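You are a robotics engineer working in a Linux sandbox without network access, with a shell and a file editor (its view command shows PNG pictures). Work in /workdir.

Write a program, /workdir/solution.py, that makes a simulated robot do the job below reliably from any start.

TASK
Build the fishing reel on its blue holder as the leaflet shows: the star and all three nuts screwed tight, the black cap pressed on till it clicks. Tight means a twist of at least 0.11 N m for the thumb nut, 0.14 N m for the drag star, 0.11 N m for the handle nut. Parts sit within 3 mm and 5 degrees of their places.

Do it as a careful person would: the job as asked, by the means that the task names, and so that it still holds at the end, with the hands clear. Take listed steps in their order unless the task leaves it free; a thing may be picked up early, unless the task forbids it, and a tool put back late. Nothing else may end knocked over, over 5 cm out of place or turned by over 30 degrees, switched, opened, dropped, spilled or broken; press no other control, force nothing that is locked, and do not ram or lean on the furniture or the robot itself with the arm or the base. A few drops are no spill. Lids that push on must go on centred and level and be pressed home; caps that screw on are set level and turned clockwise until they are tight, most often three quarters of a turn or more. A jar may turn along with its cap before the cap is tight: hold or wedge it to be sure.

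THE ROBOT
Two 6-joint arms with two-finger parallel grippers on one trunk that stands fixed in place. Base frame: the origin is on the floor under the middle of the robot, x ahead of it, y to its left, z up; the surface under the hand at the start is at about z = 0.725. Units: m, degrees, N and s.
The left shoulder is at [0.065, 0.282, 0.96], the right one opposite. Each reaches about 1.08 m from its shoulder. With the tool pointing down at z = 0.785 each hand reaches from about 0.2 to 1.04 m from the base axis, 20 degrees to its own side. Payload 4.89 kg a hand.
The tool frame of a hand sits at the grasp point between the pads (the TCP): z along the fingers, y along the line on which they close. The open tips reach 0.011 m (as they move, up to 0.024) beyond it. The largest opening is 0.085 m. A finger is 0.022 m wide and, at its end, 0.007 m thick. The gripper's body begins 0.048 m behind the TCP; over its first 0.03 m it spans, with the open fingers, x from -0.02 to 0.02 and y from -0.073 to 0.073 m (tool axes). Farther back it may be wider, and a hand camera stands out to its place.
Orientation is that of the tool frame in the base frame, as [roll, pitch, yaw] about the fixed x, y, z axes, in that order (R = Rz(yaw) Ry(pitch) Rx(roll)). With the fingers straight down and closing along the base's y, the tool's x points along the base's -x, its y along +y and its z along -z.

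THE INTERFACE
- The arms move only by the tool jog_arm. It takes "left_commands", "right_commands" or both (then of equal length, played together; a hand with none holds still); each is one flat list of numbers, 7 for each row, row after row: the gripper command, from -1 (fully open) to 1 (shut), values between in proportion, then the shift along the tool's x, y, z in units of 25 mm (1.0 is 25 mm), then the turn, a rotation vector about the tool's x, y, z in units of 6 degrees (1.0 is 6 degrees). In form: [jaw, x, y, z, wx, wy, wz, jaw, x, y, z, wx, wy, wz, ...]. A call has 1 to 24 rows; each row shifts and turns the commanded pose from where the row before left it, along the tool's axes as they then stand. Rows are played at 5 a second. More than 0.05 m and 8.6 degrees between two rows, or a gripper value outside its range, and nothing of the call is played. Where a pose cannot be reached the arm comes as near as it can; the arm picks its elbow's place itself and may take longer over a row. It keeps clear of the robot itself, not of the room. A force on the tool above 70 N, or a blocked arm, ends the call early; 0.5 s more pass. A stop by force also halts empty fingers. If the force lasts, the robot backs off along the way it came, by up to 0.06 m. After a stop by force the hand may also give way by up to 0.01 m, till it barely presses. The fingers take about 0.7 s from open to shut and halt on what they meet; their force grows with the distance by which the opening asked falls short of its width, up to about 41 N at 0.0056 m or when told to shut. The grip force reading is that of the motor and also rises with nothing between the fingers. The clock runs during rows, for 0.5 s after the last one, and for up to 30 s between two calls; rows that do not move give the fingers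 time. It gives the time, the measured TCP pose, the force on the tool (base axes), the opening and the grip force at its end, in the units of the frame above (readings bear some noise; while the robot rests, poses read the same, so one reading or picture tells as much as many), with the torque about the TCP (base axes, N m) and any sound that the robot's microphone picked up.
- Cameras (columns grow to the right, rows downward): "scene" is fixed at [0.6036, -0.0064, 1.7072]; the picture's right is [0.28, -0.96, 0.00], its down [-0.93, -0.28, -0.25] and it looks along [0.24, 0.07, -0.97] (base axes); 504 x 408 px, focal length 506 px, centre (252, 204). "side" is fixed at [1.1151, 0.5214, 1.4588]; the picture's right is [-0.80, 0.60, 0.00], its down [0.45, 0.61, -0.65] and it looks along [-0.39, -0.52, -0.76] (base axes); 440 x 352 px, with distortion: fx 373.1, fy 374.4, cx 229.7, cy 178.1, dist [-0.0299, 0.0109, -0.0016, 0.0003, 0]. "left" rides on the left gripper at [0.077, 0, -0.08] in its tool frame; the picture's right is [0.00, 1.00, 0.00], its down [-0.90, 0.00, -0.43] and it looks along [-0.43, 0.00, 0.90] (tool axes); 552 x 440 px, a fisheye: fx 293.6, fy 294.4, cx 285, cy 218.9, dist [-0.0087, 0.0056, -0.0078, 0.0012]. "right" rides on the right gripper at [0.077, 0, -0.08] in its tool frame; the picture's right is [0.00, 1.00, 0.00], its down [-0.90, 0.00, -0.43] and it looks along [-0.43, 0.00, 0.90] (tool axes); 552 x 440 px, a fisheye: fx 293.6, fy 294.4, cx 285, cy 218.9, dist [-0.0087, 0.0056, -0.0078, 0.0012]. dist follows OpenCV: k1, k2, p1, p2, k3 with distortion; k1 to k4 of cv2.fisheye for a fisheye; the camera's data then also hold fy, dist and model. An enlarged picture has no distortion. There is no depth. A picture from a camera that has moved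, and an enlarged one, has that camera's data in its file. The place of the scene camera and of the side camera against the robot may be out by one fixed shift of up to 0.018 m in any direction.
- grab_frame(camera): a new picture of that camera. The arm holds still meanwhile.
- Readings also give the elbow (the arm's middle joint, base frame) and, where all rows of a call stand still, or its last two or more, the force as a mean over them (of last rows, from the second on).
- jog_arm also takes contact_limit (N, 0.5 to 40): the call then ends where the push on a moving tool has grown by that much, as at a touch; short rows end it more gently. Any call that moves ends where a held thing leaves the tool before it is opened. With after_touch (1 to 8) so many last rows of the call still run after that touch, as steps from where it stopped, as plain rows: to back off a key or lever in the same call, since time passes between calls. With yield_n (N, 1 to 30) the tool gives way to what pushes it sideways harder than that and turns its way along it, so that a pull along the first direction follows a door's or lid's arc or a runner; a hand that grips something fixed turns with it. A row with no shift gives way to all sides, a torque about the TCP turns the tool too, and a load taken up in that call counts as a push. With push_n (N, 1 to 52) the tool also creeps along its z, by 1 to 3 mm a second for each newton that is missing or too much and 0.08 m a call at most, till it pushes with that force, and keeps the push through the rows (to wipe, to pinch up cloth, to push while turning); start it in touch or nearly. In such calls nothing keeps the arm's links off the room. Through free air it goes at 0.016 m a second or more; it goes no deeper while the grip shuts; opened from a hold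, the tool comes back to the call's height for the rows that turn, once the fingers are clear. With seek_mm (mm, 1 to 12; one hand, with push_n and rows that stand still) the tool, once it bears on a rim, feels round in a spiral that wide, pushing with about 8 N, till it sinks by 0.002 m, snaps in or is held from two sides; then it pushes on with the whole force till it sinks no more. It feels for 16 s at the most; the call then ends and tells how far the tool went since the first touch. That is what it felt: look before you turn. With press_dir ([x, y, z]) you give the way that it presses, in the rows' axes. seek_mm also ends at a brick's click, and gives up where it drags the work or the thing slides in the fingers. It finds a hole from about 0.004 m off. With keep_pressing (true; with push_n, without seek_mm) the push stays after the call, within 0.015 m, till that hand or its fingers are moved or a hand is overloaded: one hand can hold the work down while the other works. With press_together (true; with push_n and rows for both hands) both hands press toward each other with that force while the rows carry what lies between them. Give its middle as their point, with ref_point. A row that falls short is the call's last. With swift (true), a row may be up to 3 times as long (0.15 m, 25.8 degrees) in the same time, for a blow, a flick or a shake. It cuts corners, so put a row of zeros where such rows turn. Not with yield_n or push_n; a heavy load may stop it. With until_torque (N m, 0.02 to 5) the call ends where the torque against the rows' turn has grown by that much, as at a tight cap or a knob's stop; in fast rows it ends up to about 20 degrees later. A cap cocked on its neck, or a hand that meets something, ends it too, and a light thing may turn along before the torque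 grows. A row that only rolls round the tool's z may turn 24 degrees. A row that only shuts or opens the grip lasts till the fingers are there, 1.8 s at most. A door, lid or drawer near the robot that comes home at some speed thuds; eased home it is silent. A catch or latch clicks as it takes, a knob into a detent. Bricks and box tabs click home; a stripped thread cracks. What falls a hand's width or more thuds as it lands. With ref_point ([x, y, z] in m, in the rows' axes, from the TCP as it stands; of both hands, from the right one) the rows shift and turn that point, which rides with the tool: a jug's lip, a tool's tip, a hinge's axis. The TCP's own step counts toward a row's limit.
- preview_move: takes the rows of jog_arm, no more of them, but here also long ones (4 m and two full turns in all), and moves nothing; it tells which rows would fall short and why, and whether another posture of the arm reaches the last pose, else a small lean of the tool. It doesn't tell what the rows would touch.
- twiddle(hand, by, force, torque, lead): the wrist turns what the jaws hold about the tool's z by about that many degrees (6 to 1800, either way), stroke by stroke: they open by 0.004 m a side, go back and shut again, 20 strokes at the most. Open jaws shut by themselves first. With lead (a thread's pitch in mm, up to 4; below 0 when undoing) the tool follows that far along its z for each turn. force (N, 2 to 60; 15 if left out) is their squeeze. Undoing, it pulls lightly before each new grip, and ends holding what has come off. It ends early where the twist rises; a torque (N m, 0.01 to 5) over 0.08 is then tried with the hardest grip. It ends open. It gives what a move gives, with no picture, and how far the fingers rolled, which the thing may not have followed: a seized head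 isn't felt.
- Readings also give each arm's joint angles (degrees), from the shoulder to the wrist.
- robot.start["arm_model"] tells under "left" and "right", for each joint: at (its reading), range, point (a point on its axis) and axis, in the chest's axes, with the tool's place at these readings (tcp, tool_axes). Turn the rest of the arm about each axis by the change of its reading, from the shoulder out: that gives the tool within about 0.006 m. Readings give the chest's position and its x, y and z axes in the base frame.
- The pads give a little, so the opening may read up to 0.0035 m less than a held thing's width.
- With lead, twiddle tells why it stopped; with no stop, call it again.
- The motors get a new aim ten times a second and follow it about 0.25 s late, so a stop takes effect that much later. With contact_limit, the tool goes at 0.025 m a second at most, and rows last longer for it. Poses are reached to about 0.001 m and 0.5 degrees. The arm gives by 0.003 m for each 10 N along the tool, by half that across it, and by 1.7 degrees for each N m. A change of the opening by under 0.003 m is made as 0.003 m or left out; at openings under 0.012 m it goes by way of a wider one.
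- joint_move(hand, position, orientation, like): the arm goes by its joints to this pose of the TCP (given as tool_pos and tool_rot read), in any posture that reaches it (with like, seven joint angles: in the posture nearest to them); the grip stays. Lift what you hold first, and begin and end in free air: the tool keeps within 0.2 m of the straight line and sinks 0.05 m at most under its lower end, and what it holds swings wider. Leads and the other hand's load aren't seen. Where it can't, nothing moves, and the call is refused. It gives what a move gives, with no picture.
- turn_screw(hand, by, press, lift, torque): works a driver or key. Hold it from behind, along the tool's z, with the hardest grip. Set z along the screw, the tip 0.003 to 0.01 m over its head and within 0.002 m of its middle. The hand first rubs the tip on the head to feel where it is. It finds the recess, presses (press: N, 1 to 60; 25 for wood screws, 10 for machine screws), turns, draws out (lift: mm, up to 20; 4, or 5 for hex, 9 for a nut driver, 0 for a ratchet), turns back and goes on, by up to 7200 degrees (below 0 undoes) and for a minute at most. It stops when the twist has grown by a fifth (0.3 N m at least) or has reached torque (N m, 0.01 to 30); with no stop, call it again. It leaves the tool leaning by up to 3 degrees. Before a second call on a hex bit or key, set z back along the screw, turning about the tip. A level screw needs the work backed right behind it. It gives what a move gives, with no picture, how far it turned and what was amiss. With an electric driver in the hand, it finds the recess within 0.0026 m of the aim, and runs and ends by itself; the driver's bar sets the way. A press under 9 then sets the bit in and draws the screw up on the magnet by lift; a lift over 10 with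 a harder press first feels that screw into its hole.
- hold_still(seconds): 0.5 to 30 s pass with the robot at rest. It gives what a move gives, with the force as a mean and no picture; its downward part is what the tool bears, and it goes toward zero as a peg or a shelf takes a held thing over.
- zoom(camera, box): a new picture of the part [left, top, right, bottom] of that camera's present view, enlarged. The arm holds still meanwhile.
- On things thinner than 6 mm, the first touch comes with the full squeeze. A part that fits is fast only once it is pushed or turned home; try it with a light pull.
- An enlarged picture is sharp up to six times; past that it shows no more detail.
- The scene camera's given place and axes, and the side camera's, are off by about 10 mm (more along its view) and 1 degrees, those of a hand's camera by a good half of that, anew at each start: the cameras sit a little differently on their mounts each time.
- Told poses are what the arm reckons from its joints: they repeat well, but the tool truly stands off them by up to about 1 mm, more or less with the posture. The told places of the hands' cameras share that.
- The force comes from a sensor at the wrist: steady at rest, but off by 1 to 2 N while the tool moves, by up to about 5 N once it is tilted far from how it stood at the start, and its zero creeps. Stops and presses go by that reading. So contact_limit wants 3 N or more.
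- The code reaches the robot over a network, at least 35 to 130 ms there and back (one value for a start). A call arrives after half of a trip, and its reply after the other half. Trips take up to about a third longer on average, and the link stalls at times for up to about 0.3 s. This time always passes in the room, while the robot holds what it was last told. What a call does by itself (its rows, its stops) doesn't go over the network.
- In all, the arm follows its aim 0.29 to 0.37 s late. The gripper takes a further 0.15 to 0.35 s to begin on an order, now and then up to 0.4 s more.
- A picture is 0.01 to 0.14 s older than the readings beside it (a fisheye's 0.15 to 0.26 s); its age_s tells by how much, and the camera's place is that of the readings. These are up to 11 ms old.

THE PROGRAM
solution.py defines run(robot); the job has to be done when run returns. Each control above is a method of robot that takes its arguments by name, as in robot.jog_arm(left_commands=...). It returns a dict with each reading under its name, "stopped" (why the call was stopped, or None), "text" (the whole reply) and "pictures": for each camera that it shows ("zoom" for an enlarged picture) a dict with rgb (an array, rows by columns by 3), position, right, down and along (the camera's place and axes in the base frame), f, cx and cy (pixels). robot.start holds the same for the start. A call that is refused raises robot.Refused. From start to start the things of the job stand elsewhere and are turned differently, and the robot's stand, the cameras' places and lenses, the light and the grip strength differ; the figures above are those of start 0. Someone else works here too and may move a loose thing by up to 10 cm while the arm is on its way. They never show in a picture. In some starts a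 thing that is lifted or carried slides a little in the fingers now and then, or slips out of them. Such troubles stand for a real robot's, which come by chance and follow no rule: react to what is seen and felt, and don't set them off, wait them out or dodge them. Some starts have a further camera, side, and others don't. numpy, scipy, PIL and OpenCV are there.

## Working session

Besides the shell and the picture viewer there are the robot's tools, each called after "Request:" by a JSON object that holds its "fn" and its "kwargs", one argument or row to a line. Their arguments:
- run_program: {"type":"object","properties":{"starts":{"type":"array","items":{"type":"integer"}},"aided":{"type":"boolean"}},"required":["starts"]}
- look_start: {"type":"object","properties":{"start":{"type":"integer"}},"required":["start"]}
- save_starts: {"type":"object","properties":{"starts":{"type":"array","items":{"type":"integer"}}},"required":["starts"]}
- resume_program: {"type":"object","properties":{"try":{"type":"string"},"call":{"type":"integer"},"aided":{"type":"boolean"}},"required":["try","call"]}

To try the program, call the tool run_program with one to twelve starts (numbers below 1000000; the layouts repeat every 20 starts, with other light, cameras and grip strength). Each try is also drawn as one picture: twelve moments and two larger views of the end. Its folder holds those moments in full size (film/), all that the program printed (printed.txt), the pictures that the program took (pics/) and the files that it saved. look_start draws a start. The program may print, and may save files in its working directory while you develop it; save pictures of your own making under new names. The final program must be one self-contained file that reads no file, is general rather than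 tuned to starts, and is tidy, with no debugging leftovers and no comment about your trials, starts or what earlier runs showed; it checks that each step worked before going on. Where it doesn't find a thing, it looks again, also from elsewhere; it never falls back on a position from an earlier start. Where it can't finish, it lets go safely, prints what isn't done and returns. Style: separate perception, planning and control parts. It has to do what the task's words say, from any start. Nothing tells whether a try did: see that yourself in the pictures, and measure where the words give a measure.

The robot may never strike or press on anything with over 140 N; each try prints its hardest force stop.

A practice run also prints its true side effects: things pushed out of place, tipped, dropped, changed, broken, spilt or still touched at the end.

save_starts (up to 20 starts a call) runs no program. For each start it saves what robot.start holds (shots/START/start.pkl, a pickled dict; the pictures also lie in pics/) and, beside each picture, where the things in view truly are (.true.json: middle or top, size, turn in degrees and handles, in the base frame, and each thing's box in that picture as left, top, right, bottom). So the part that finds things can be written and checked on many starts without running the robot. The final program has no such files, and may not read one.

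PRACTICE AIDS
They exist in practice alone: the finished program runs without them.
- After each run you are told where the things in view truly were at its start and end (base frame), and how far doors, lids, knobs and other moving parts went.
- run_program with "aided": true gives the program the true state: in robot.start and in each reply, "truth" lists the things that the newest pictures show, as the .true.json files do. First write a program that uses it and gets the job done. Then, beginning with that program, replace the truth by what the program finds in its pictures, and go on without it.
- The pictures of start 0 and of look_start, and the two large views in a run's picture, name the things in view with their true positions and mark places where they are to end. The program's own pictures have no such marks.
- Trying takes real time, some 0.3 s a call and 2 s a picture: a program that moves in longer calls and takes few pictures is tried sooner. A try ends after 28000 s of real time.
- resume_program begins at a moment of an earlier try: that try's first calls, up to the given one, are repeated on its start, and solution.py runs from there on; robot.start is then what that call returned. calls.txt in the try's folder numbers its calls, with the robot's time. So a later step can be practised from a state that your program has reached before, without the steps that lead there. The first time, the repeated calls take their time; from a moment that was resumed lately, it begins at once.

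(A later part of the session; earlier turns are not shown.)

```bash
cd /workdir; cat src/00_head.py src/25_steps.py src/60_control.py
```

```text
"""Builds the fishing reel on its holder, in the order of the leaflet.

Lengths are millimetres, forces newtons and angles degrees; only class Hand
and class Eye convert to the robot's units.  The file has five parts: geometry,
the shapes of the parts, perception, planning, control, and then the job.
"""
import re
from dataclasses import dataclass, field
from functools import cached_property, lru_cache
from itertools import islice, product, takewhile

import cv2
import numpy as np
from scipy.optimize import least_squares, linprog
from scipy.spatial import ConvexHull
from scipy.spatial.transform import Rotation

# ----------------------------------------------------------------------------
# Geometry
# ----------------------------------------------------------------------------

UP = np.array([0.0, 0.0, 1.0])


class Trouble(Exception):
    """A step did not work."""


def turn(axis, degrees):
    """Rotation matrix about an axis."""
    axis = np.asarray(axis, float)
    return Rotation.from_rotvec(axis / np.linalg.norm(axis) * np.radians(degrees)).as_matrix()


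def wrap(degrees, period=360.0):
    return (degrees + period / 2) % period - period / 2


def unit(v):
    return v / np.maximum(np.linalg.norm(v, axis=-1, keepdims=True), 1e-12)


class Pose:
    """A rigid placement: the columns of R are its axes, p is its origin."""

    def __init__(self, R=None, p=(0.0, 0.0, 0.0)):
        self.R = np.eye(3) if R is None else np.array(R, float)
        self.p = np.array(p, float)

    def __matmul__(self, other):
        return Pose(self.R @ other.R, self.R @ other.p + self.p)

    def __call__(self, points):
        return np.asarray(points, float) @ self.R.T + self.p

    def inverse(self):
        return Pose(self.R.T, -self.R.T @ self.p)

    def shifted(self, by):
        return Pose(self.R, self.p + np.asarray(by, float))

    def raised(self, by):
        return self.shifted((0.0, 0.0, by))

    def swung(self, centre, degrees, axis=UP):
        """This pose turned about a line through a point."""
        R = turn(axis, degrees)
        return Pose(R @ self.R, R @ (self.p - centre) + centre)

    def toward(self, other, share):
        step = Rotation.from_matrix(self.R.T @ other.R).as_rotvec()
        return Pose(self.R @ Rotation.from_rotvec(share * step).as_matrix(), self.p + share * (other.p - self.p))

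    @property
    def yaw(self):
        return np.degrees(np.arctan2(self.R[1, 0], self.R[0, 0]))

    @property
    def tilt(self):
        return np.degrees(np.arccos(np.clip(self.R[2, 2], -1, 1)))


def placed(x=0.0, y=0.0, z=0.0, yaw=0.0):
    return Pose(turn(UP, yaw), (x, y, z))


def tool_axes(heading, lean):
    """Fingers down and leaning by `lean` toward `heading`; the camera is on the other side."""
    return turn(UP, 180.0 + heading) @ turn((0, 1, 0), lean) @ turn((1, 0, 0), 180.0)


def angle_between(a, b):
    return np.degrees(Rotation.from_matrix(a.R.T @ b.R).magnitude())


@dataclass(frozen=True)
class Site:
    """Where a part is held: a wall of some width between two heights, at any heading or at the given ones."""
    width: float
    tips: float
    top: float
    at: tuple = CENTRE
    headings: tuple = tuple(range(-180, 180, 5))
    cost: float = 0.0


SITES = {
    "spool": [Site(56.0, 30.0, 46.0)],
    "plate": [Site(9.5, 36.0, 61.0, DRIVE)],
    "ratchet": [Site(25.6, -2.5, 7.0)],
    "pinion": [Site(12.8, 2.5, 15.0)],
    "gear": [Site(33.6, 0.0, 10.0)],
    "carbon washer": [Site(30.0, -5.0, 1.8)],
    "steel washer": [Site(30.0, -5.0, 1.8)],
    "sleeve": [Site(16.0, 5.0, 20.5)],
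    "cover": [Site(18.0, 31.8, 41.0)],
    "thumb nut": [Site(15.8, 2.5, 13.0)],
    "cap": [Site(24.0, 6.5, 14.0)],
    "star": [Site(50.0, 0.0, 9.0, headings=tuple(range(-180, 180, 60)))],
    "crank": [Site(18.0, 0.8, 8.0, headings=(*range(-100, -79, 5), *range(80, 101, 5)))]
             + [Site(18.0, 10.0, 25.0, (0.0, y), cost=1.0) for y in (-42.0, 42.0)],
    "handle nut": [Site(16.0, 4.0, 15.5)],
}
TURNING_SITES = {"thumb nut": Site(15.8, 6.5, 13.0), "star": Site(50.0, 3.0, 9.0), "handle nut": Site(16.0, 6.0, 15.5)}

# The turn about its axis after which a part looks the same; the others are round.
PERIODS = {"plate": 360.0, "cover": 360.0, "crank": 180.0, "star": 60.0}


@dataclass(frozen=True)
class Step:
    """One part of the leaflet: its place on the holder, and the part whose shaft takes it.

    `entry` is the height of its foot where the close fit begins.  A part with a `twist` (N m) is
    screwed tight and one with a `push` (N) is pressed on; until then it rests `proud` of its seat.
    """
    kind: str
    at: tuple
    seat: float
    entry: float
    onto: str
    proud: float = 0.0
    twist: float = 0.0
    push: float = 0.0


LEAFLET = [
    Step("spool", CENTRE, 24.0, 105.0, "holder"),
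    Step("plate", CENTRE, 72.0, 116.0, "holder"),
    Step("ratchet", DRIVE, 76.0, 135.0, "plate"),
    Step("pinion", CENTRE, 80.0, 105.0, "holder"),
    Step("gear", DRIVE, 83.0, 135.0, "plate"),
    Step("carbon washer", DRIVE, 93.0, 135.0, "plate"),
    Step("steel washer", DRIVE, 94.8, 135.0, "plate"),
    Step("carbon washer", DRIVE, 96.6, 135.0, "plate"),
    Step("steel washer", DRIVE, 98.4, 135.0, "plate"),
    Step("sleeve", DRIVE, 100.2, 135.0, "plate"),
    Step("cover", CENTRE, 76.0, 95.0, "holder"),
    Step("thumb nut", STUDS[0], 106.0, 116.0, "holder", 5.0, twist=0.19),
    Step("thumb nut", STUDS[1], 106.0, 116.0, "holder", 5.0, twist=0.19),
    Step("cap", CENTRE, 106.0, 117.0, "cover", 2.0, push=55.0),
    Step("star", DRIVE, 120.7, 135.0, "plate", 5.0, twist=0.23),
    Step("crank", DRIVE, 131.0, 151.0, "plate"),
    Step("handle nut", DRIVE, 139.0, 151.0, "plate", 5.0, twist=0.19),
]

# How high the board's pegs hold some of the parts.
PERCHES = {"plate": 10.0, "ratchet": 5.0, "gear": 5.0, "carbon washer": 8.0, "steel washer": 8.0, "star": 4.0}

# Logarithms of red over green, of blue over green and of green, each against the board's wood.
PAINTS = {"wood": (0.0, 0.0, 0.0), "table": (-0.35, 0.21, 0.0), "grey": (-0.15, 0.35, -0.1), "black": (-0.15, 0.35, -1.0),
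          "brass": (0.05, -0.45, -0.3), "braid": (-0.35, -0.9, 0.0), "red": (0.8, 0.35, -1.3), "blue": (-0.7, 1.0, -0.9)}
STEEL, DARK, BRASS = {"grey": 1.0, "black": 0.6}, {"black": 1.0, "grey": 0.6}, {"brass": 1.0, "braid": 0.6}
COLOURS = {
    "spool": {"brass": 1.0, "braid": 1.0}, "plate": {**STEEL, "brass": 0.6}, "ratchet": DARK, "pinion": BRASS, "gear": BRASS,
    "carbon washer": DARK, "steel washer": STEEL, "sleeve": STEEL, "cover": {"red": 1.0}, "thumb nut": STEEL, "cap": DARK,
    "star": BRASS, "crank": {"grey": 1.0, "black": 1.0}, "handle nut": {"blue": 1.0, "black": 0.3},
}


# ----------------------------------------------------------------------------
# Control
# ----------------------------------------------------------------------------

GIVE = 0.45          # how far the arm gives for each newton
SNUG = 0.08          # the twist (N m) that tells of a nut meeting its seat


class Lost(Trouble):
    """A part is not where it was thought to be."""


def picture_axes(picture):
    u, _, vt = np.linalg.svd(np.array([picture["right"], picture["down"], picture["along"]]).T)
    return u @ vt


def view_of(picture, camera, hand=()):
    return View(picture["rgb"], picture["f"], (picture["cx"], picture["cy"]), camera, hand)


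def enlarge(robot, camera, pixels, size):
    """An enlarged picture of the square around some pixels."""
    middle = (pixels.min(0) + pixels.max(0)) / 2
    half = min(max(np.ptp(pixels, axis=0).max() / 2, size[0] / 12), min(size) / 2)
    middle = np.clip(middle, half, np.subtract(size, half))
    return robot.zoom(camera=camera, box=[int(v) for v in (*(middle - half), *(middle + half))])["pictures"]["zoom"]


class Hand:
    """One arm with its gripper and its camera.  `aim` is the pose that the arm was last sent to."""

    def __init__(self, robot, side):
        self.robot, self.side = robot, side
        self.lens = robot.start["pictures"][side]
        self.mount = CAMERA_MOUNT
        self.asked = self.ajar = 85.0
        self.held = None
        self.clicks = 0
        self.read(robot.start)
        self.aim, self.still = self.pose, True

    def read(self, reply):
        def value(name):
            return np.array(reply[f"{self.side}_{name}"])
        self.pose = Pose(Rotation.from_euler("xyz", value("tool_rot"), degrees=True).as_matrix(), 1e3 * value("tool_pos"))
        self.force, self.torque = value("wrist_force"), value("wrist_torque")
        self.opening, self.squeeze = 1e3 * float(value("width")), float(value("finger_force"))
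        self.clicks += bool(re.search(r"heard:.*(click|snap)", reply["text"]))

    def jog(self, poses, about, **options):
        rows, point = [], np.zeros(3) if about is None else about
        for a, b in zip([self.aim, *poses], poses):
            step = a.inverse() @ b
            rows += [1 - 2 * self.asked / 85, *(step(point) - point) / 25,
                     *Rotation.from_matrix(step.R).as_rotvec(degrees=True) / 6]
        if about is not None:
            options["ref_point"] = (about / 1e3).tolist()
        try:
            reply = self.robot.jog_arm(**{f"{self.side}_commands": [float(v) for v in rows]}, **options)
        except self.robot.Refused as refusal:
            raise Trouble(f"a move was refused: {refusal}") from refusal
        self.read(reply)
        self.still = np.abs(rows[-6:]).max() < 1e-3 and not reply["stopped"]
        return reply["stopped"]

    def play(self, poses, about=None, **options):
        """Moves through poses, one a row; tells whether a limit among the options ended that early."""
        for first in range(0, len(poses), 24):
            stopped = self.jog(poses[first:first + 24], about, **options)
            self.aim = poses[first:first + 24][-1]
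            astray = (np.linalg.norm(self.pose.p - self.aim.p) > 10 + GIVE * np.linalg.norm(self.force)
                      or angle_between(self.pose, self.aim) > 4)
            if stopped or astray:
                self.aim = self.pose
            self.check_hold()
            if stopped and "asked" in stopped:
                return True
            if stopped or astray:
                raise Trouble(f"the {self.side} arm did not get there: {stopped or 'out of reach'}")
        return False

    def holds(self):
        return self.squeeze > 12 and abs(self.opening - self.held) < 4

    def check_hold(self):
        if self.held is not None and not self.holds():
            self.jog([self.aim] * 3, None)
            if not self.holds():
                self.held = None
                raise Lost("nothing is between the fingers")

    def rest(self):
        if not self.still:
            self.play([self.aim])

    def move(self, goal, step=45.0, **options):
        return self.play(line(self.side, self.aim, goal, step), **options)

    def travel(self, goal, skin, relief):
        self.aim = self.pose
        self.play(route(self.side, self.aim, goal, skin, relief, self.held is not None))

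    def settle(self, goal):
        """Comes down on a pose in free air, and corrects the aim by the mean of the readings on the way."""
        self.rest()
        for count, above in enumerate((6.0, 3.0, 0.0), 1):
            self.aim = self.aim.toward(self.pose, 1 / count)
            self.play(line(self.side, self.aim, goal.raised(above), 30.0) + [goal.raised(above)])

    def lower(self, z, limit):
        """Goes straight down to a height; tells whether it met something on the way."""
        return self.move(self.aim.raised(z - self.aim.p[2]), 5.0, contact_limit=limit)

    def feel_round(self, centre, force):
        """Bears down lightly and rubs round in a growing spiral; tells whether the tool sank."""
        start, height = self.aim.raised(-GIVE * force), self.pose.p[2]
        radii = 0.7 * np.sqrt(np.arange(1, 17))
        poses = [start.swung(centre, 0.9 * r * np.sin(1.9 * i)).shifted((r * np.cos(4.8 * r), r * np.sin(4.8 * r), 0.0))
                 for i, r in enumerate(radii)]
        for first in range(0, len(poses), 4):
            self.play(poses[first:first + 4])
            sank = self.pose.p[2] < height - 1.5
            if sank:
                break
        self.play([self.aim.raised(self.pose.p[2] - self.aim.p[2])] * 2)
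        return sank

    def swing(self, centre, degrees, pace, **options):
        """Turns anticlockwise about an upright line by `pace` a row at most; tells whether a limit ended that."""
        start, upright = self.aim, self.aim.tilt > 179
        count = int(abs(degrees) / (pace if upright else min(pace, 8.0))) + 1
        angles = degrees * np.arange(1, count + 1) / count
        if upright:
            return self.play([start @ placed(yaw=-angle) for angle in angles], **options)
        return self.play([start.swung(centre, angle) for angle in angles], start.inverse()(centre), **options)

    def stroke(self, centre, span, twist):
        """Turns what is held clockwise, slowly once it resists; tells whether the twist was reached."""
        zero, snug = self.torque[2], False
        while span > 5:
            start, angle = self.aim, min(span, 35.0) if snug else span
            limit = max(SNUG, twist - (self.torque[2] - zero)) if snug else SNUG
            stopped = self.swing(centre, -angle, 1.5 if snug else 20.0, until_torque=round(limit, 3))
            if stopped and snug:
                return True
            span -= (start.yaw - self.aim.yaw + 10) % 360 - 10
            snug = stopped
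        return False

    def press(self, force):
        """Pushes down in steps until something clicks or the force is reached."""
        zero, clicks, start = self.force[2], self.clicks, self.aim
        for _ in range(8):
            missing = force - (self.force[2] - zero)
            if self.clicks > clicks or missing < 4:
                break
            self.move(self.aim.raised(-GIVE * min(missing, 12.0)), 3.0)
        self.move(start.raised(3.0), 8.0)

    def grip(self, opening):
        self.held, self.asked = None, min(opening, 85.0)
        self.play([self.aim])

    def open(self, opening=None):
        """Opens the fingers, as wide as before unless told otherwise."""
        self.ajar = opening or self.ajar
        self.grip(self.ajar)

    def shut_on(self, width):
        self.grip(0.0)
        self.held = width
        self.check_hold()

    def skin(self):
        return hand_skin(round(max(self.opening, self.asked)), round(self.opening))

    def look(self, points, margin):
        """An enlarged view of some points."""
        self.rest()
        local = (self.pose @ self.mount).inverse()(points + margin * FACES[:, None][::3])
        angles = np.arccos(unit(local)[..., 2:]) * unit(local[..., :2])
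        pixels = (self.lens["cx"], self.lens["cy"]) + self.lens["f"] * angles.reshape(-1, 2)
        picture = enlarge(self.robot, self.side, pixels, self.lens["rgb"].shape[1::-1])
        tool = Pose(picture_axes(picture) @ CAMERA_MOUNT.R.T, self.pose.p)
        return view_of(picture, tool @ self.mount, [fingers_in_view(tool, self.opening)])


class Overhead:
    """The fixed camera above the table."""
    SHARPNESS = 2.1      # pixels to the millimetre in a scan

    def __init__(self, robot):
        self.robot = robot
        picture = robot.start["pictures"]["scene"]
        self.camera = Pose(picture_axes(picture), 1e3 * np.array(picture["position"]))

    def glance(self):
        return view_of(self.robot.grab_frame(camera="scene")["pictures"]["scene"], self.camera)

    def scan(self, low, high):
        """A sharp view straight down on the table between two corners, put together from enlarged ones."""
        whole, down = self.glance(), Pose([[0, 1, 0], [1, 0, 0], [0, 0, -1]], self.camera.p)
        canvas = np.zeros((*np.int32(self.SHARPNESS * (high - low)), 3), np.uint8)
        scan = View(canvas, self.SHARPNESS * (down.p[2] - BOARD_Z), self.SHARPNESS * (down.p[:2] - low)[::-1], down)
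        rough, _ = whole.laid_on(scan)
        size, side = whole.valid.shape[::-1], whole.valid.shape[1] // 4
        wanted, valid = scan.laid_on(whole)[1], np.zeros(canvas.shape[:2], bool)
        while wanted.any():
            top = np.argmax(wanted.any(1))
            left = np.argmax(wanted[top:top + side - 6].any(0))
            wanted[top:top + side - 6, left:left + side - 6] = False
            tile = enlarge(self.robot, "scene", np.array([(left, top), (left + side, top + side)]) - 3, size)
            rgb, inside = view_of(tile, self.camera).laid_on(scan)
            if inside.any():
                canvas[inside] = np.clip(rgb[inside] * (rough[inside].mean(0) / rgb[inside].mean(0)), 0, 255)
                valid |= inside
        return View(canvas, scan.f, scan.centre, down, valid=np.uint8(valid))
```

```bash
cd /workdir; cat src/70_job.py
```

```text
# ----------------------------------------------------------------------------
# The job
# ----------------------------------------------------------------------------

ATTEMPTS = 7
SURE = 0.45          # the share of a part's edges that must be seen to believe a fit
GRIPPED = (0.8, 0.8, 0.15, 0.3, 0.3, 2.0)
CARRIED = (0.3, 0.3, 0.3, 0.3, 0.3, 1.0)
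ON_SHAFT = (0.5, 0.5, 2.0, 0.3, 0.3, 10.0)


@dataclass
class Load:
    """A part in a hand: the tool's pose in the part's frame, and where the part came from."""
    hand: Hand
    part: Part
    grasp: Pose
    origin: Pose

    def follow(self):
        self.part.body = self.part.body.at(self.hand.pose @ self.grasp.inverse())

    def skin(self):
        return np.r_[self.hand.skin(), self.grasp.inverse()(self.part.body.shape.skin)]


class Job:
    def __init__(self, robot):
        self.hands = {side: Hand(robot, side) for side in SIDES}
        self.overhead = Overhead(robot)
        self.bench = Bench(placed(800.0, 0.0, BOARD_Z))
        self.load, self.sought = None, self.bench.holder

    # -- getting about

    def go(self, hand, goal):
        relief = self.bench.relief()
        hand.travel(cleared(hand.side, goal, hand.skin(), relief), hand.skin(), relief)

    def park(self, *but):
        """Takes the hands out of the way, the lower one first."""
        for hand in sorted(self.hands.values(), key=lambda hand: hand.pose.p[2]):
            home = Pose(tool_axes(0, 0), (430.0, 430.0 * SIDES[hand.side], 1000.0))
            if hand.side not in but and np.linalg.norm(hand.pose.p - home.p) > 10:
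                self.go(hand, home)

    def call(self, side, opening):
        self.park(side)
        self.hands[side].open(opening)
        return self.hands[side]

    def let_go(self, hand):
        self.load = None
        hand.open()
        self.rise(hand)

    def rise(self, hand):
        hand.move(cleared(hand.side, hand.aim.raised(10), hand.skin(), self.bench.relief()), 25.0)

    # -- finding things

    def calibrate(self, hand):
        """Finds how the hand's camera sits on its mount, and with it the holder's place."""
        holder, sightings = self.bench.holder.body, []
        guess = holder.pose
        for pose in calibration_poses(hand.side, holder.middle):
            self.go(hand, pose)
            view = hand.look(holder.at(guess).corners, (45.0, 18.0, 12.0)[min(len(sightings), 2)])
            support, seen = fit_holder(view, guess if sightings else find_holder(view, guess.p, 130.0))
            if support > SURE:
                sightings.append((view.camera @ hand.mount.inverse(), view.camera.inverse() @ seen))
                hand.mount, guess, miss = fit_mount(sightings, holder)
        if len(sightings) < 4 or miss > 0.5:
            raise Trouble(f"the {hand.side} camera could not be set by the holder")
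        return guess

    def scan(self):
        self.park()
        centre = self.bench.board.pose.p[:2]
        return self.overhead.scan(centre - (215, 440), centre + (200, 440))

    def prepare(self):
        """Finds the holder, sets the three cameras by it, and finds the parts."""
        self.park()
        self.bench = Bench(find_holder(self.overhead.glance(), np.array([800.0, 0.0]), 400.0))
        left, right = (self.calibrate(self.call(side, 85.0)) for side in SIDES)
        holder = left.toward(right, 0.5)
        self.bench = Bench(placed(*holder.p[:2], BOARD_Z, holder.yaw))
        view = self.scan()
        _, camera = fit_camera(view, self.bench.board)
        self.overhead.camera = camera @ view.camera.inverse() @ self.overhead.camera
        view.camera = camera
        self.bench.survey(view)

    def look_twice(self, hand, tool, part, margin):
        views, bench = [], self.bench
        others = [] if part is bench.holder else bench.bodies(part)
        points = np.concatenate([p.body.corners for p in bench.reel]) if part is bench.holder else part.body.corners
        for pose in viewpoints(hand.side, tool, hand.mount, hand.skin(), part.body, others, bench.relief()):
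            self.go(hand, pose)
            views.append(hand.look(points, margin))
        return views

    def sight(self, hand, step, tool):
        """Measures the reel from above the tool pose in which the hand is going to work on it."""
        views = self.look_twice(hand, tool.raised(step.entry - step.seat + 20), self.bench.holder, 4.0)
        if self.bench.measure_reel(views, step) < 0.3:
            raise Trouble("the holder is not where it was")

    def locate(self, hand, part, tool):
        views = self.look_twice(hand, tool.raised(part.body.shape.height), part, 14.0)
        support, body = track(views, part.body, self.bench.bodies(part), RESTING, (8, 8, 13))
        if support < SURE:
            raise Lost(f"the {part.kind} is not where it was")
        part.body = body

    def glimpse(self, hand, part, doubt, spans):
        """Measures a part that is right before the hand."""
        view = hand.look(part.body.corners, max(spans) + 2.0)
        support, part.body = track([view], part.body, self.bench.bodies(part), doubt, spans)
        return support

    def look_on_shaft(self, step):
        """Looks whether a lost part has dropped on its own shaft."""
        bench, seat = self.bench, self.bench.seat(step)
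        part = Part(step.kind, Body(SHAPES[step.kind], seat.raised(step.proud)))
        side, tool = plan_overlook(seat.p, bench.relief())
        views = self.look_twice(self.call(side, 85.0), Pose(tool.R, seat.p).raised(60), part, 30.0)
        support, part.body = track(views, part.body, bench.bodies(), ON_SHAFT, (2, 2, 45))
        if support > SURE and part.body.pose.p[2] > seat.p[2] - 1.2:
            bench.loose.append(part)

    def look_over_table(self, kind, near):
        """Searches the table for a part with the hands' cameras."""
        bench = self.bench
        cells = bench.board.pose([(x, y, 0.0) for x in (-110, 70) for y in (-280, -90, 90, 280)])
        for cell in sorted(cells, key=lambda cell: np.linalg.norm(cell - near)):
            if kind in bench.missing():
                side, tool = plan_overlook(cell, bench.relief())
                hand = self.call(side, 85.0)
                self.go(hand, tool)
                survey = Survey(hand.look(cell + at_height(circle(130.0), 0.0), 0.0), bench.board)
                bench.loose += survey.find([kind], bench.ground, bench.bodies() + [bench.nest], True)

    def search(self, step, near):
        """Finds the loose parts anew, and looks further for the step's own."""
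        self.bench.survey(self.scan())
        at_reel = np.linalg.norm((near - self.bench.seat(step).p)[:2]) < 15
        if at_reel and step.kind in self.bench.missing():
            self.look_on_shaft(step)
        self.look_over_table(step.kind, near)

    # -- carrying a part

    def take(self, hand, part, carry):
        """Grips a part and measures how it lies in the fingers."""
        tool, origin = part.body.pose @ carry.grasp, part.body.pose
        above = origin @ carry.grasp.raised(carry.site.top - carry.site.tips + 4)
        start = cleared(hand.side, above, hand.skin(), self.bench.relief(), 5.0)
        self.go(hand, start.raised(6))
        hand.settle(start)
        way = line(hand.side, start, above, 5.0) + line(hand.side, above, tool, 5.0)
        if hand.play(way, contact_limit=6.0) and hand.pose.p[2] > tool.p[2] + 1.5:
            part.shunned.append(tool)
            raise Lost(f"the fingers met something beside the {part.kind}")
        hand.shut_on(carry.site.width)
        self.glimpse(hand, part, GRIPPED, (6, 6, 0))
        self.load = Load(hand, part, part.body.pose.inverse() @ hand.pose, origin)
        if part.kind in PERCHES and origin.p[2] > BOARD_Z + 2:
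            self.bench.pegs.append(Body(PEG, placed(*origin.p[:2], BOARD_Z)))

    def check_grasp(self):
        """Measures the part in the fingers anew, as it may have slid."""
        load = self.load
        load.hand.rest()
        load.follow()
        self.glimpse(load.hand, load.part, CARRIED, (6, 6, 10))
        load.grasp = load.part.body.pose.inverse() @ load.hand.pose

    def bring(self, goal):
        """Lifts the load and carries it to just above whatever stands at a goal."""
        hand, relief, skin = self.load.hand, self.bench.relief(self.load.part), self.load.skin()
        hand.move(hand.aim.raised(18), 12.0)
        hand.travel(cleared(hand.side, goal @ self.load.grasp, skin, relief, 12.0), skin, relief)
        self.check_grasp()

    def set_down(self, goal):
        hand = self.load.hand
        self.bring(goal)
        tool = goal @ self.load.grasp
        hand.settle(tool.raised(max(6.0, self.load.part.body.pose.p[2] - goal.p[2] - 8)))
        hand.lower(tool.p[2] - 2.0, 5.0)
        self.load.follow()
        self.let_go(hand)

    def descend(self, step, goal):
        """Lowers the load on its shaft as far as it goes; tells whether that is far enough."""
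        hand, part = self.load.hand, self.load.part
        for _ in range(4):
            tool = goal @ self.load.grasp
            _, drop = fit_in(tool(skin_at(hand.held, True)), self.bench.relief(part), 0.0, MAX_DROP)
            met = hand.lower(tool.p[2] + (drop or -1.5), 6.0)
            self.check_grasp()
            if part.body.pose.p[2] - goal.p[2] < max(drop, step.proud) + 2.0:
                return True
            if met and not hand.feel_round(part.body.pose.p, 7.0):
                break
        return False

    def insert(self, step, goal):
        hand, part = self.load.hand, self.load.part
        for _ in range(3):
            self.bring(goal)
            if part.kind not in PERIODS or step.twist:
                goal = placed(*goal.p, part.body.pose.yaw)
            tool, entry = goal @ self.load.grasp, step.entry - step.seat + 2.5
            hand.settle(tool.raised(part.body.pose.p[2] - goal.p[2] - 8))
            if hand.pose.p[2] > tool.p[2] + entry + 10 and not hand.lower(tool.p[2] + entry + 8, 6.0):
                hand.settle(tool.raised(entry))
            if self.descend(step, goal):
                return goal
        raise Trouble(f"the {part.kind} does not go down its shaft")

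    # -- the steps

    def fetch(self, part, step, planner):
        """Measures a part and takes it as a planner has it; returns its goal, or None if it is in its place."""
        self.sought = part
        carry = planner(self.bench, part, step)
        if carry:
            hand = self.call(carry.side, carry.site.width + PLAY)
            if planner is plan_fitting:
                self.sight(hand, step, carry.goal @ carry.grasp)
            self.locate(hand, part, part.body.pose @ carry.grasp)
            if self.bench.in_place(part, step):
                return None
            carry = planner(self.bench, part, step, [hand.side])
            if not carry:
                raise Trouble(f"the {part.kind} lies otherwise than was thought")
            self.take(hand, part, carry)
            return carry.goal
        raise Lost(f"the {part.kind} cannot be taken as it lies")

    def relay(self, part):
        """Moves a part to a better place on the board."""
        goal = self.fetch(part, next(step for step in LEAFLET if step.kind == part.kind), plan_relay)
        if goal:
            self.set_down(goal)

    def place(self, step):
        """Takes a part of the step's kind to its place on the reel."""
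        bench = self.bench
        part = min((part for part in bench.loose if part.kind == step.kind), default=None,
                   key=lambda part: np.linalg.norm(part.body.pose.p - bench.seat(step).p))
        if part is None:
            raise Lost(f"no {step.kind} is in sight")
        if not bench.in_place(part, step) and not plan_fitting(bench, part, step):
            self.relay(part)
        goal = not bench.in_place(part, step) and self.fetch(part, step, plan_fitting)
        if goal:
            hand, goal = self.load.hand, self.insert(step, goal)
            self.load, part.body = None, part.body.at(goal.raised(step.proud))
            hand.open()
            self.glimpse(hand, part, ON_SHAFT, (1, 1, 12))
            self.rise(hand)
        if not bench.in_place(part, step):
            raise Trouble(f"the {part.kind} does not sit in its place")
        bench.loose.remove(part)
        bench.fitted.append(part)
        part.body = part.body.at(placed(*bench.seat(step).p, part.body.pose.yaw).raised(step.proud))

    def screw(self, step):
        """Turns the last part down its thread, stroke by stroke, until it is tight."""
        bench, part, site = self.bench, self.bench.fitted[-1], TURNING_SITES[step.kind]
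        strokes = plan_strokes(site, bench.seat(step), bench.relief(part))
        hand = self.call(strokes.side, site.width + PLAY)
        self.sight(hand, step, strokes.next(part, bench.seat(step))[0])
        seat = bench.seat(step)
        tool, span = strokes.next(part, seat)
        self.go(hand, tool.raised(10))
        for _ in range(int(4500 / (strokes.span - 30 * (part.kind in PERIODS)))):
            hand.settle(tool)
            self.glimpse(hand, part, ON_SHAFT, (1, 1, 6))
            hand.shut_on(site.width)
            hand.move(hand.aim.raised(-1.5))
            tight = hand.stroke(seat.p, span, step.twist)
            part.body = part.body.at(part.body.pose.swung(seat.p, hand.pose.yaw - tool.yaw))
            hand.open()
            if tight:
                break
            tool, span = strokes.next(part, seat)
            hand.swing(seat.p, (tool.yaw - hand.aim.yaw + 20) % 360 - 20, 23.0)
        self.glimpse(hand, part, ON_SHAFT, (1, 1, 6))
        self.rise(hand)
        if not tight or part.body.pose.p[2] > seat.p[2] + 2.5:
            raise Trouble(f"the {part.kind} is not tight on its seat")

    def press(self, step):
        """Presses the last part home with the finger tips."""
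        bench, part = self.bench, self.bench.fitted[-1]
        side, tool = plan_touch(part.body.pose((0.0, 0.0, part.body.shape.height)), bench.relief(part))
        hand = self.call(side, 25.0)
        hand.grip(0.0)
        self.go(hand, tool.raised(12))
        hand.settle(tool.raised(5))
        if hand.lower(tool.p[2] - 5, 5.0):
            hand.press(step.push)
        self.rise(hand)
        part.body = part.body.at(placed(*bench.seat(step).p))

    def do(self, number, step):
        clicks = sum(hand.clicks for hand in self.hands.values())
        for part in self.bench.loose if number == 0 else []:
            if hemmed_in(self.bench, part):
                self.relay(part)
        if len(self.bench.fitted) == number:
            self.place(step)
        if step.twist:
            self.screw(step)
        if step.push:
            self.press(step)
            if clicks == sum(hand.clicks for hand in self.hands.values()):
                raise Trouble(f"the {step.kind} has not clicked")

    def free_hands(self):
        """Puts back what is held, and takes the hands out of the way."""
        if self.load and self.load.hand.held:
            self.set_down(self.load.origin)
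        for hand in self.hands.values():
            if hand.pose.p[2] < 950:
                self.let_go(hand)
        self.park()

    def persist(self, number, step):
        trouble = None
        for _ in range(ATTEMPTS):
            try:
                if trouble:
                    near = self.load.hand.pose.p if self.load else self.sought.body.pose.p
                    self.free_hands()
                    if isinstance(trouble, Lost):
                        self.search(step, near)
                return self.do(number, step)
            except Trouble as error:
                trouble = error
                print(f"Step {number + 1}, {step.kind}: {trouble}")
        raise trouble

    def build(self):
        done = 0
        try:
            self.prepare()
            for step in LEAFLET:
                self.persist(done, step)
                done += 1
        except Trouble as trouble:
            print(f"Stopped: {trouble}.  Not done: {', '.join(step.kind for step in LEAFLET[done:])}.")
        self.free_hands()


def run(robot):
    Job(robot).build()
```

```bash
cd /workdir; cat src/45_bench.py src/50_plan.py
```

```text
@dataclass(eq=False)
class Part:
    """A thing of the job; `shunned` holds tool poses in which taking it has failed."""
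    kind: str
    body: Body
    shunned: list = field(default_factory=list)


class Bench:
    """What is known about the table: the board, the holder, and the loose and the fitted parts."""

    def __init__(self, pose):
        self.board, self.nest = Body(BOARD, pose), Body(NEST, pose)
        self.holder = Part("holder", Body(HOLDER, pose))
        self.loose, self.fitted, self.pegs = [], [], []
        self.lay_ground(np.zeros(Relief.SIZE, bool))

    def lay_ground(self, clutter):
        """The table with the board, low clutter beside that, and the leaflet leaning back behind it."""
        corner = Relief.ORIGIN - self.board.pose.p[:2]
        x, y = np.ix_(*(first + np.arange(count) for first, count in zip(corner, Relief.SIZE)))
        (near, right, _), (far, left, _) = BOARD.corners.min(0), BOARD.corners.max(0)
        beside = (y < right) | (y > left)
        behind = cv2.dilate(np.uint8(clutter & (x > far) & (np.abs(y) < left + 30)), np.ones((1, 41))).cumsum(0, np.float32)
        heights = TABLE_Z + np.minimum(14 + 1.5 * behind, 260) * (behind > 0)
        heights[clutter & beside & (heights < TABLE_Z + 60)] = TABLE_Z + 60
        heights[(x > near) & (x < far) & ~beside] = BOARD_Z
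        self.ground = Relief(heights).with_bodies([self.nest])

    @property
    def reel(self):
        return [self.holder, *self.fitted]

    def bodies(self, without=None):
        return [part.body for part in self.reel + self.loose if part is not without]

    def relief(self, without=None):
        return self.ground.with_bodies(self.bodies(without) + self.pegs)

    def missing(self):
        """The kinds of the parts that are neither fitted nor known to lie somewhere."""
        kinds = [step.kind for step in LEAFLET[len(self.fitted):]]
        for part in self.loose:
            kinds.remove(part.kind)
        return kinds

    def survey(self, view):
        """Finds everything around the holder anew in a view of the whole board."""
        shunned = {id(pose): pose for part in self.loose for pose in part.shunned}
        survey, self.loose = Survey(view, self.board), []
        for fallen in (False, True):
            self.loose += survey.find(self.missing(), self.ground, self.bodies() + [self.nest], fallen)
        for part in self.loose:
            part.shunned = list(shunned.values())
        self.lay_ground(survey.clutter(self.bodies()))
        self.pegs = survey.pegs(self.bodies() + [self.nest])

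    def relief_before(self, part):
        """The relief that a part's neighbours and the reel will have by its step."""
        last = max(number for number, step in enumerate(LEAFLET) if step.kind == part.kind)
        built = [Body(SHAPES[step.kind], self.holder.body.pose @ placed(*step.at, step.seat)) for step in LEAFLET[:last]]
        return self.relief(part).with_bodies(built)

    def move_reel(self, holder_pose):
        change = holder_pose @ self.holder.body.pose.inverse()
        for part in self.reel:
            part.body = part.body.at(change @ part.body.pose)

    def base_of(self, step):
        return next((part for part in self.reel if part.kind == step.onto), self.holder)

    def seat(self, step):
        """Where a step's part belongs."""
        base = self.base_of(step)
        level = next((s.seat for s in LEAFLET if s.kind == base.kind), 0.0)
        x, y, _ = base.body.pose((*step.at, step.seat - level))
        return placed(x, y, self.holder.body.pose.p[2] + step.seat, self.holder.body.pose.yaw)

    def in_place(self, part, step):
        """Whether a part sits on its shaft, as low as it gets by itself."""
        pose, seat = part.body.pose, self.seat(step)
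        astray = wrap(pose.yaw - seat.yaw, 1e-3 if step.twist else PERIODS.get(part.kind, 1e-3))
        return (np.linalg.norm((pose.p - seat.p)[:2]) < 3.5 and -2.5 < pose.p[2] - seat.p[2] < step.proud + 2.5
                and pose.tilt < 5.0 and abs(astray) < 3.5)

    def measure_reel(self, views, step):
        base = self.base_of(step)
        support, holder = track(views, self.holder.body, self.bodies(self.holder), (1.5, 1.5, 0.7, 0.1, 0.1, 1.0), (5, 5, 0))
        self.move_reel(holder.pose)
        if base is not self.holder:
            base.body = refine(views, base.body, self.bodies(base), (0.5, 0.5, 0.3, 0.15, 0.15, 0.5))[1]
        return support


# ----------------------------------------------------------------------------
# Planning
# ----------------------------------------------------------------------------

SIDES = {"left": 1, "right": -1}
ROLL_LIMIT = 162.0
LEANS = (0, 3, -3, 6, 9, 12, 18, 24, 30, 36)
STEEP_LEANS = (*LEANS, 42, 48, 54, 60)
MAX_DROP = 10.0      # how far a part may slide down its shaft by itself
PLAY = 9.0           # how much wider than a part the fingers open


def arm_base(side):
    return np.array([60.0, 420.0 * SIDES[side], 960.0])


def stretch(side, tool):
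    """How much further the arm could stretch at a tool pose, and the angle of its last joint there."""
    x, _, z = tool.R.T
    wrist = tool.p - 242 * z - arm_base(side)
    bearing = np.arctan2(wrist[1], wrist[0]) + np.arcsin(SIDES[side] * 134 / max(np.hypot(*wrist[:2]), 134))
    ahead = np.array([np.cos(bearing), np.sin(bearing), 0.0])
    link = unit(np.array([-z[2] * ahead[0], -z[2] * ahead[1], z @ ahead]))
    end = wrist - 100 * link
    return 817 - np.hypot(end @ ahead, end[2]), np.degrees(np.arctan2(link @ tool.R[:, 1], -link @ x))


def strain(side, *tools):
    """A cost for postures near the arm's limits; infinite beyond them."""
    reserves, rolls = np.array([stretch(side, tool) for tool in tools]).T
    reserve, roll = reserves.min(), np.abs(rolls).max()
    return np.inf if reserve < 4 or roll > ROLL_LIMIT else max(0.0, 1 - reserve / 25) + 3 / (reserve + 15) + roll / 400


def pulled_in(side, tool):
    """The nearest pose at the same height that the arm reaches."""
    while stretch(side, tool)[0] < 4:
        tool = tool.shifted(2 * unit((arm_base(side) - tool.p) * (1, 1, 0)))
    return tool


def line(side, start, goal, step, finer=1):
    """Poses from after start up to goal, turning the way round that keeps the last joint in its range."""
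    q = Rotation.from_matrix(goal.R @ start.R.T).as_quat()
    rolled = stretch(side, start)[1] - stretch(side, goal)[1]
    yaw = rolled + wrap(np.degrees(2 * np.arctan2(q[2], q[3])) - rolled)
    rest = Rotation.from_matrix(start.R.T @ turn(UP, -yaw) @ goal.R).as_rotvec(degrees=True)
    count = finer * int(1 + max(np.linalg.norm(goal.p - start.p) / step, np.hypot(yaw, np.linalg.norm(rest)) / 8.0))
    return [Pose(turn(UP, yaw * t) @ start.R @ Rotation.from_rotvec(rest * t, degrees=True).as_matrix(),
                 start.p + t * (goal.p - start.p)) for t in np.arange(1, count + 1) / count]


@lru_cache(maxsize=None)
def hand_skin(opening, shutting_to):
    """The gripper's surface in the tool frame, as deep as its fingers get while they shut."""
    points = SIDEWAYS(hand_shape(opening).skin)
    points = points[(points[:, 2] > -130) | (np.arange(len(points)) % 5 == 0)]
    return points + UP * (tip_depth(shutting_to) - tip_depth(opening))


@lru_cache(maxsize=None)
def skin_at(width, holding):
    """The gripper's surface around a part of some width, and also that of the shut fingers where it is holding it."""
    ajar, shut = hand_skin(round(width + PLAY), round(width)), hand_skin(round(width), round(width))
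    return np.r_[ajar, shut[shut[:, 2] > -30]] if holding else ajar


def route(side, start, goal, skin, relief, loaded, clearance=10.0):
    """Poses from start to goal, over whatever is in the way; a load is carried low and slowly."""
    wide, finer = relief.widened(7), 4
    level = goal.raised(min(0.0, start.p[2] - goal.p[2])) if loaded else goal
    poses = [start] + line(side, start, level, 22.0 if loaded else 40.0, finer)
    for _ in range(2):
        needs = np.array([pose.p[2] + max(0.0, clearance - wide.gap(pose(skin))) for pose in poses])
        needs = np.array([needs[max(0, i - finer):i + finer + 1].max() for i in range(len(poses))])
        needs = np.minimum(np.maximum.accumulate(needs), np.maximum.accumulate(needs[::-1])[::-1])
        poses = [pulled_in(side, pose.raised(z - pose.p[2])) for pose, z in zip(poses, needs)]
    corners = [start] + poses[::finer] + [goal]
    return [pose for a, b in zip(corners, corners[1:]) for pose in line(side, a, b, 45.0)]


def cleared(side, tool, skin, relief, clearance=10.0):
    """A pose raised until it is clear of everything."""
    return pulled_in(side, tool.raised(max(0.0, clearance - relief.widened(7).gap(tool(skin)))))


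def viewpoints(side, tool, mount, skin, body, others, relief):
    """Two poses, rolled from the given one, from which the hand's camera sees most of a body."""
    found = []
    for roll in (0, 60, -60, 120, -120):
        pose = cleared(side, tool @ placed(yaw=roll), skin, relief)
        if abs(stretch(side, tool)[1] + roll) < ROLL_LIMIT:
            eye, marks = (pose @ mount).p, body.pose(body.shape.skin[::1 + len(body.shape.skin) // 60])
            hidden = np.any([other.hides(marks, eye, 0.0) for other in others], axis=0).mean()
            found.append((hidden + abs(roll) / 300 + (pose.p[2] - tool.p[2]) / 300, pose))
    return [pose for _, pose in sorted(found, key=lambda pair: pair[0])[1::-1]]


def calibration_poses(side, target):
    """Tool poses from which the hand's camera sees the holder from several sides and distances."""
    bearing = np.degrees(np.arctan2(*(target - arm_base(side))[1::-1]))
    poses = []
    for swing, extra, roll, distance in ((0, 0, 0, 200), (0, 0, -90, 140), (0, 0, 0, 140), (0, 0, 90, 140), (0, 25, 0, 140),
                                         (35, 12, 0, 160), (-35, 12, 0, 160)):
        for lean in range(0, 40, 3):
            R = tool_axes(bearing + swing, lean + extra) @ turn(UP, roll)
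            if stretch(side, Pose(R, target - distance * R[:, 2]))[0] > 20:
                poses.append(Pose(R, target - distance * R[:, 2]))
                break
    return poses


def grasp_at(site, heading, lean, shift=0.0):
    """The tool's pose in a part's frame, with the lowest corner of the pads at the site's `tips`."""
    side = 1 if lean >= 0 else -1
    corner = turn(UP, heading) @ (shift - side * 11 * (1 - abs(lean) / 50), 0, 0) + (*site.at, site.tips)
    R = tool_axes(heading, lean)
    return Pose(R, corner - R @ (11 * side, 0, tip_depth(site.width)))


def spare_height(site, lean, shift):
    """How much higher than usual the pads may sit and still hold."""
    behind, slope = 11 * (1 - abs(lean) / 50) - np.sign(lean) * shift, np.tan(np.radians(abs(lean)))
    lost = behind * slope if behind >= 0 else -behind / slope
    return site.top - site.tips - lost - min(4.5, 0.7 * site.top)


@dataclass
class Carry:
    """How a part is to be taken from where it lies to `goal`, and let go `drop` above it."""
    cost: float
    side: str
    site: Site
    grasp: Pose
    goal: Pose
    drop: float


def fit_in(points, relief, least, most):
    """The cost of a lack of room for the hand, and by how much it has to stay higher."""
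    options = []
    for room, cost in ((0, 1.2), (2, 0.4), (5, 0.0)):
        rise = max(least, 0.4 - relief.widened(room).gap(points))
        options.append((cost + 0.12 * rise if rise <= most else np.inf, rise))
        if rise > most:
            break
    return min(options)


def grasps(part, here, sides, leans):
    """For each way of holding the hand, the plainest first: its cost and the free grasps with theirs."""
    pose, there = part.body.pose, here.with_bodies([part.body])
    ways = [(site.cost + abs(lean) / 20 + abs(shift) / 15, side, site, lean, shift)
            for side, site, lean, shift in product(sides, SITES[part.kind], leans, (0, 6, -6))
            if shift == 0 or abs(lean) < 10 and part.kind not in PERIODS]
    for base, side, site, lean, shift in sorted(ways, key=lambda way: way[0]):
        found = []
        for heading in site.headings:
            grasp = grasp_at(site, heading, lean, shift)
            tool = pose @ grasp
            cost = base + strain(side, tool, tool.raised(60))
            cost += sum(np.linalg.norm(tool.p - bad.p) < 15 and angle_between(tool, bad) < 18 for bad in part.shunned)
            if cost < np.inf:
                least = max(0.0, 0.4 - there.gap(tool(skin_at(site.width, False))))
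                cramped, rise = fit_in(tool(skin_at(site.width, True)), here, least, spare_height(site, lean, shift))
                if cramped < np.inf:
                    found.append((cost + cramped, grasp.raised(rise)))
        yield base, side, site, sorted(found, key=lambda pair: pair[0])


def cost_of_taking(part, here):
    least = np.inf
    for base, _, _, options in grasps(part, here, SIDES, STEEP_LEANS):
        if base > least:
            break
        least = min([least] + [cost for cost, _ in options])
    return least


def carries(part, goal, period, max_drop, here, sides, leans):
    """The better ways to take a part to `goal`, or to that turned by a multiple of `period`; best first.

    `here` is the relief without the part.
    """
    headroom = here.under(goal(part.body.shape.skin)).max() + 14 - goal.p[2]
    found, least = [], np.inf
    for base, side, site, options in grasps(part, here, sides, leans):
        if base > least:
            break
        for (cost, grasp), yaw in product(options if period > 10 else options[:1], np.arange(0, 360, period)):
            place = goal @ placed(yaw=yaw)
            cost += strain(side, place @ grasp, (place @ grasp).raised(headroom))
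            if cost < np.inf:
                cramped, drop = fit_in((place @ grasp)(skin_at(site.width, True)), here, 0.0, max_drop)
                rolled = abs(stretch(side, place @ grasp)[1] - stretch(side, part.body.pose @ grasp)[1])
                if cramped < np.inf:
                    found.append(Carry(cost + 0.5 * cramped + rolled / 900, side, site, grasp, place, drop))
                    least = min(least, found[-1].cost)
    return sorted(found, key=lambda carry: carry.cost)


def plan_fitting(bench, part, step, sides=SIDES):
    """The best way to take a part straight to its seat, if there is one."""
    period = 10.0 if step.twist else PERIODS.get(part.kind, 10.0)
    return next(iter(carries(part, bench.seat(step), period, MAX_DROP, bench.relief(part), sides, LEANS)), None)


def free_spots(part, board, here):
    """Places on the board with room for a part; the roomiest and nearest first."""
    room = cv2.distanceTransform(np.uint8(here.heights == BOARD_Z), cv2.DIST_L2, 3)[::10, ::10]
    places = np.moveaxis(np.indices(room.shape), 0, -1) * 10 + Relief.ORIGIN
    radius = np.linalg.norm(part.body.shape.corners[:, :2], axis=1).max()
    worth = (np.minimum(room, radius + 35) - 0.2 * np.maximum(places[..., 0] - board.p[0] + 60, 0)
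             - 0.05 * np.linalg.norm(places - part.body.pose.p[:2], axis=-1))
    free = room > radius + 4
    while free.any():
        place = places[free][np.argmax(worth[free])]
        free &= np.linalg.norm(places - place, axis=-1) > 50
        yield placed(*place, BOARD_Z)


def plan_relay(bench, part, step, sides=SIDES):
    """A way to a place on the board from which a part can be taken to its seat."""
    here, period = bench.relief(part), 10.0 if step.twist else PERIODS.get(part.kind, 10.0)
    for spot in islice(free_spots(part, bench.board.pose, here), 5):
        tried = []
        for carry in carries(part, spot, 10.0, 3.0, here, sides, STEEP_LEANS):
            if all(abs(wrap(carry.goal.yaw - yaw, period)) > 40 for yaw in tried):
                tried.append(carry.goal.yaw)
                if carries(Part(part.kind, part.body.at(carry.goal)), bench.seat(step), period, MAX_DROP, here, SIDES, LEANS):
                    return carry
    return None


def hemmed_in(bench, part):
    """Whether the growing reel would make a part hard to take."""
    if np.linalg.norm(part.body.pose.p - bench.holder.body.pose.p) > 150:
        return False
    later = cost_of_taking(part, bench.relief_before(part))
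    return later > 1.5 and later > cost_of_taking(part, bench.relief(part)) + 0.3


@dataclass
class Strokes:
    """How a nut is turned: the hand grips at the heading `first` and turns clockwise by `span`."""
    side: str
    site: Site
    lean: float
    first: float
    span: float

    def next(self, part, seat):
        """The tool's pose for the next grip, across two points of a star, and the turn that is left from there."""
        late = (self.first - part.body.pose.yaw) % PERIODS.get(part.kind, 1e-3)
        return placed(*seat.p) @ grasp_at(self.site, self.first - late, self.lean), self.span - late


def plan_strokes(site, seat, relief):
    """The longest turn that either hand can give a nut on its way down to `seat`."""
    found = []
    for side, lean in product(SIDES, range(0, 31, 3)):
        free = []
        for heading in range(-180, 180, 5):
            tool = placed(*seat.p) @ grasp_at(site, heading, lean)
            if strain(side, tool, tool.raised(30)) < np.inf and relief.gap(tool(skin_at(site.width, True))) > 0:
                free.append((stretch(side, tool)[1], heading))
        free.sort()
        for i, (_, first) in enumerate(free):
            run = takewhile(lambda pair: wrap(first - 5 * pair[0] - pair[1][1]) == 0, enumerate(free[i:]))
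            found.append(Strokes(side, site, lean, first, 5.0 * (len(list(run)) - 1)))
    if not found:
        raise Trouble("there is no room to turn the nut")
    return max(found, key=lambda strokes: strokes.span - 2 * strokes.lean)


def plan_touch(point, relief):
    """The hand and the tool pose with which the shut finger tips best come down on a point."""
    found = []
    for side, lean, heading in product(SIDES, range(0, 31, 3), range(-90, 91, 10)):
        R = tool_axes(heading, lean)
        tool = Pose(R, point - R @ (11.0 * (lean > 0), 0.0, tip_depth(0)))
        if relief.widened(2).gap(tool(hand_skin(0, 0))) > 2.0:
            found.append((strain(side, tool, tool.raised(40)) + lean / 10, side, tool))
    cost, side, tool = min(found, key=lambda option: option[0], default=(np.inf, None, None))
    if cost == np.inf:
        raise Trouble("there is no room for the fingers")
    return side, tool


def plan_overlook(point, relief):
    """The hand and the tool pose from which a hand's camera looks down on a point of the table."""
    found = []
    for side, lean, heading in product(SIDES, range(-20, 41, 10), range(-90, 91, 30)):
        camera = Pose(tool_axes(heading, lean)) @ CAMERA_MOUNT
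        tool = Pose(tool_axes(heading, lean), point - camera((0.0, -30.0, 330.0)))
        if relief.widened(2).gap(tool(hand_skin(85, 85))) > 25:
            found.append((strain(side, tool) + (tool @ CAMERA_MOUNT).R[2, 2], side, tool))
    return min(found, key=lambda option: option[0])[1:]
```

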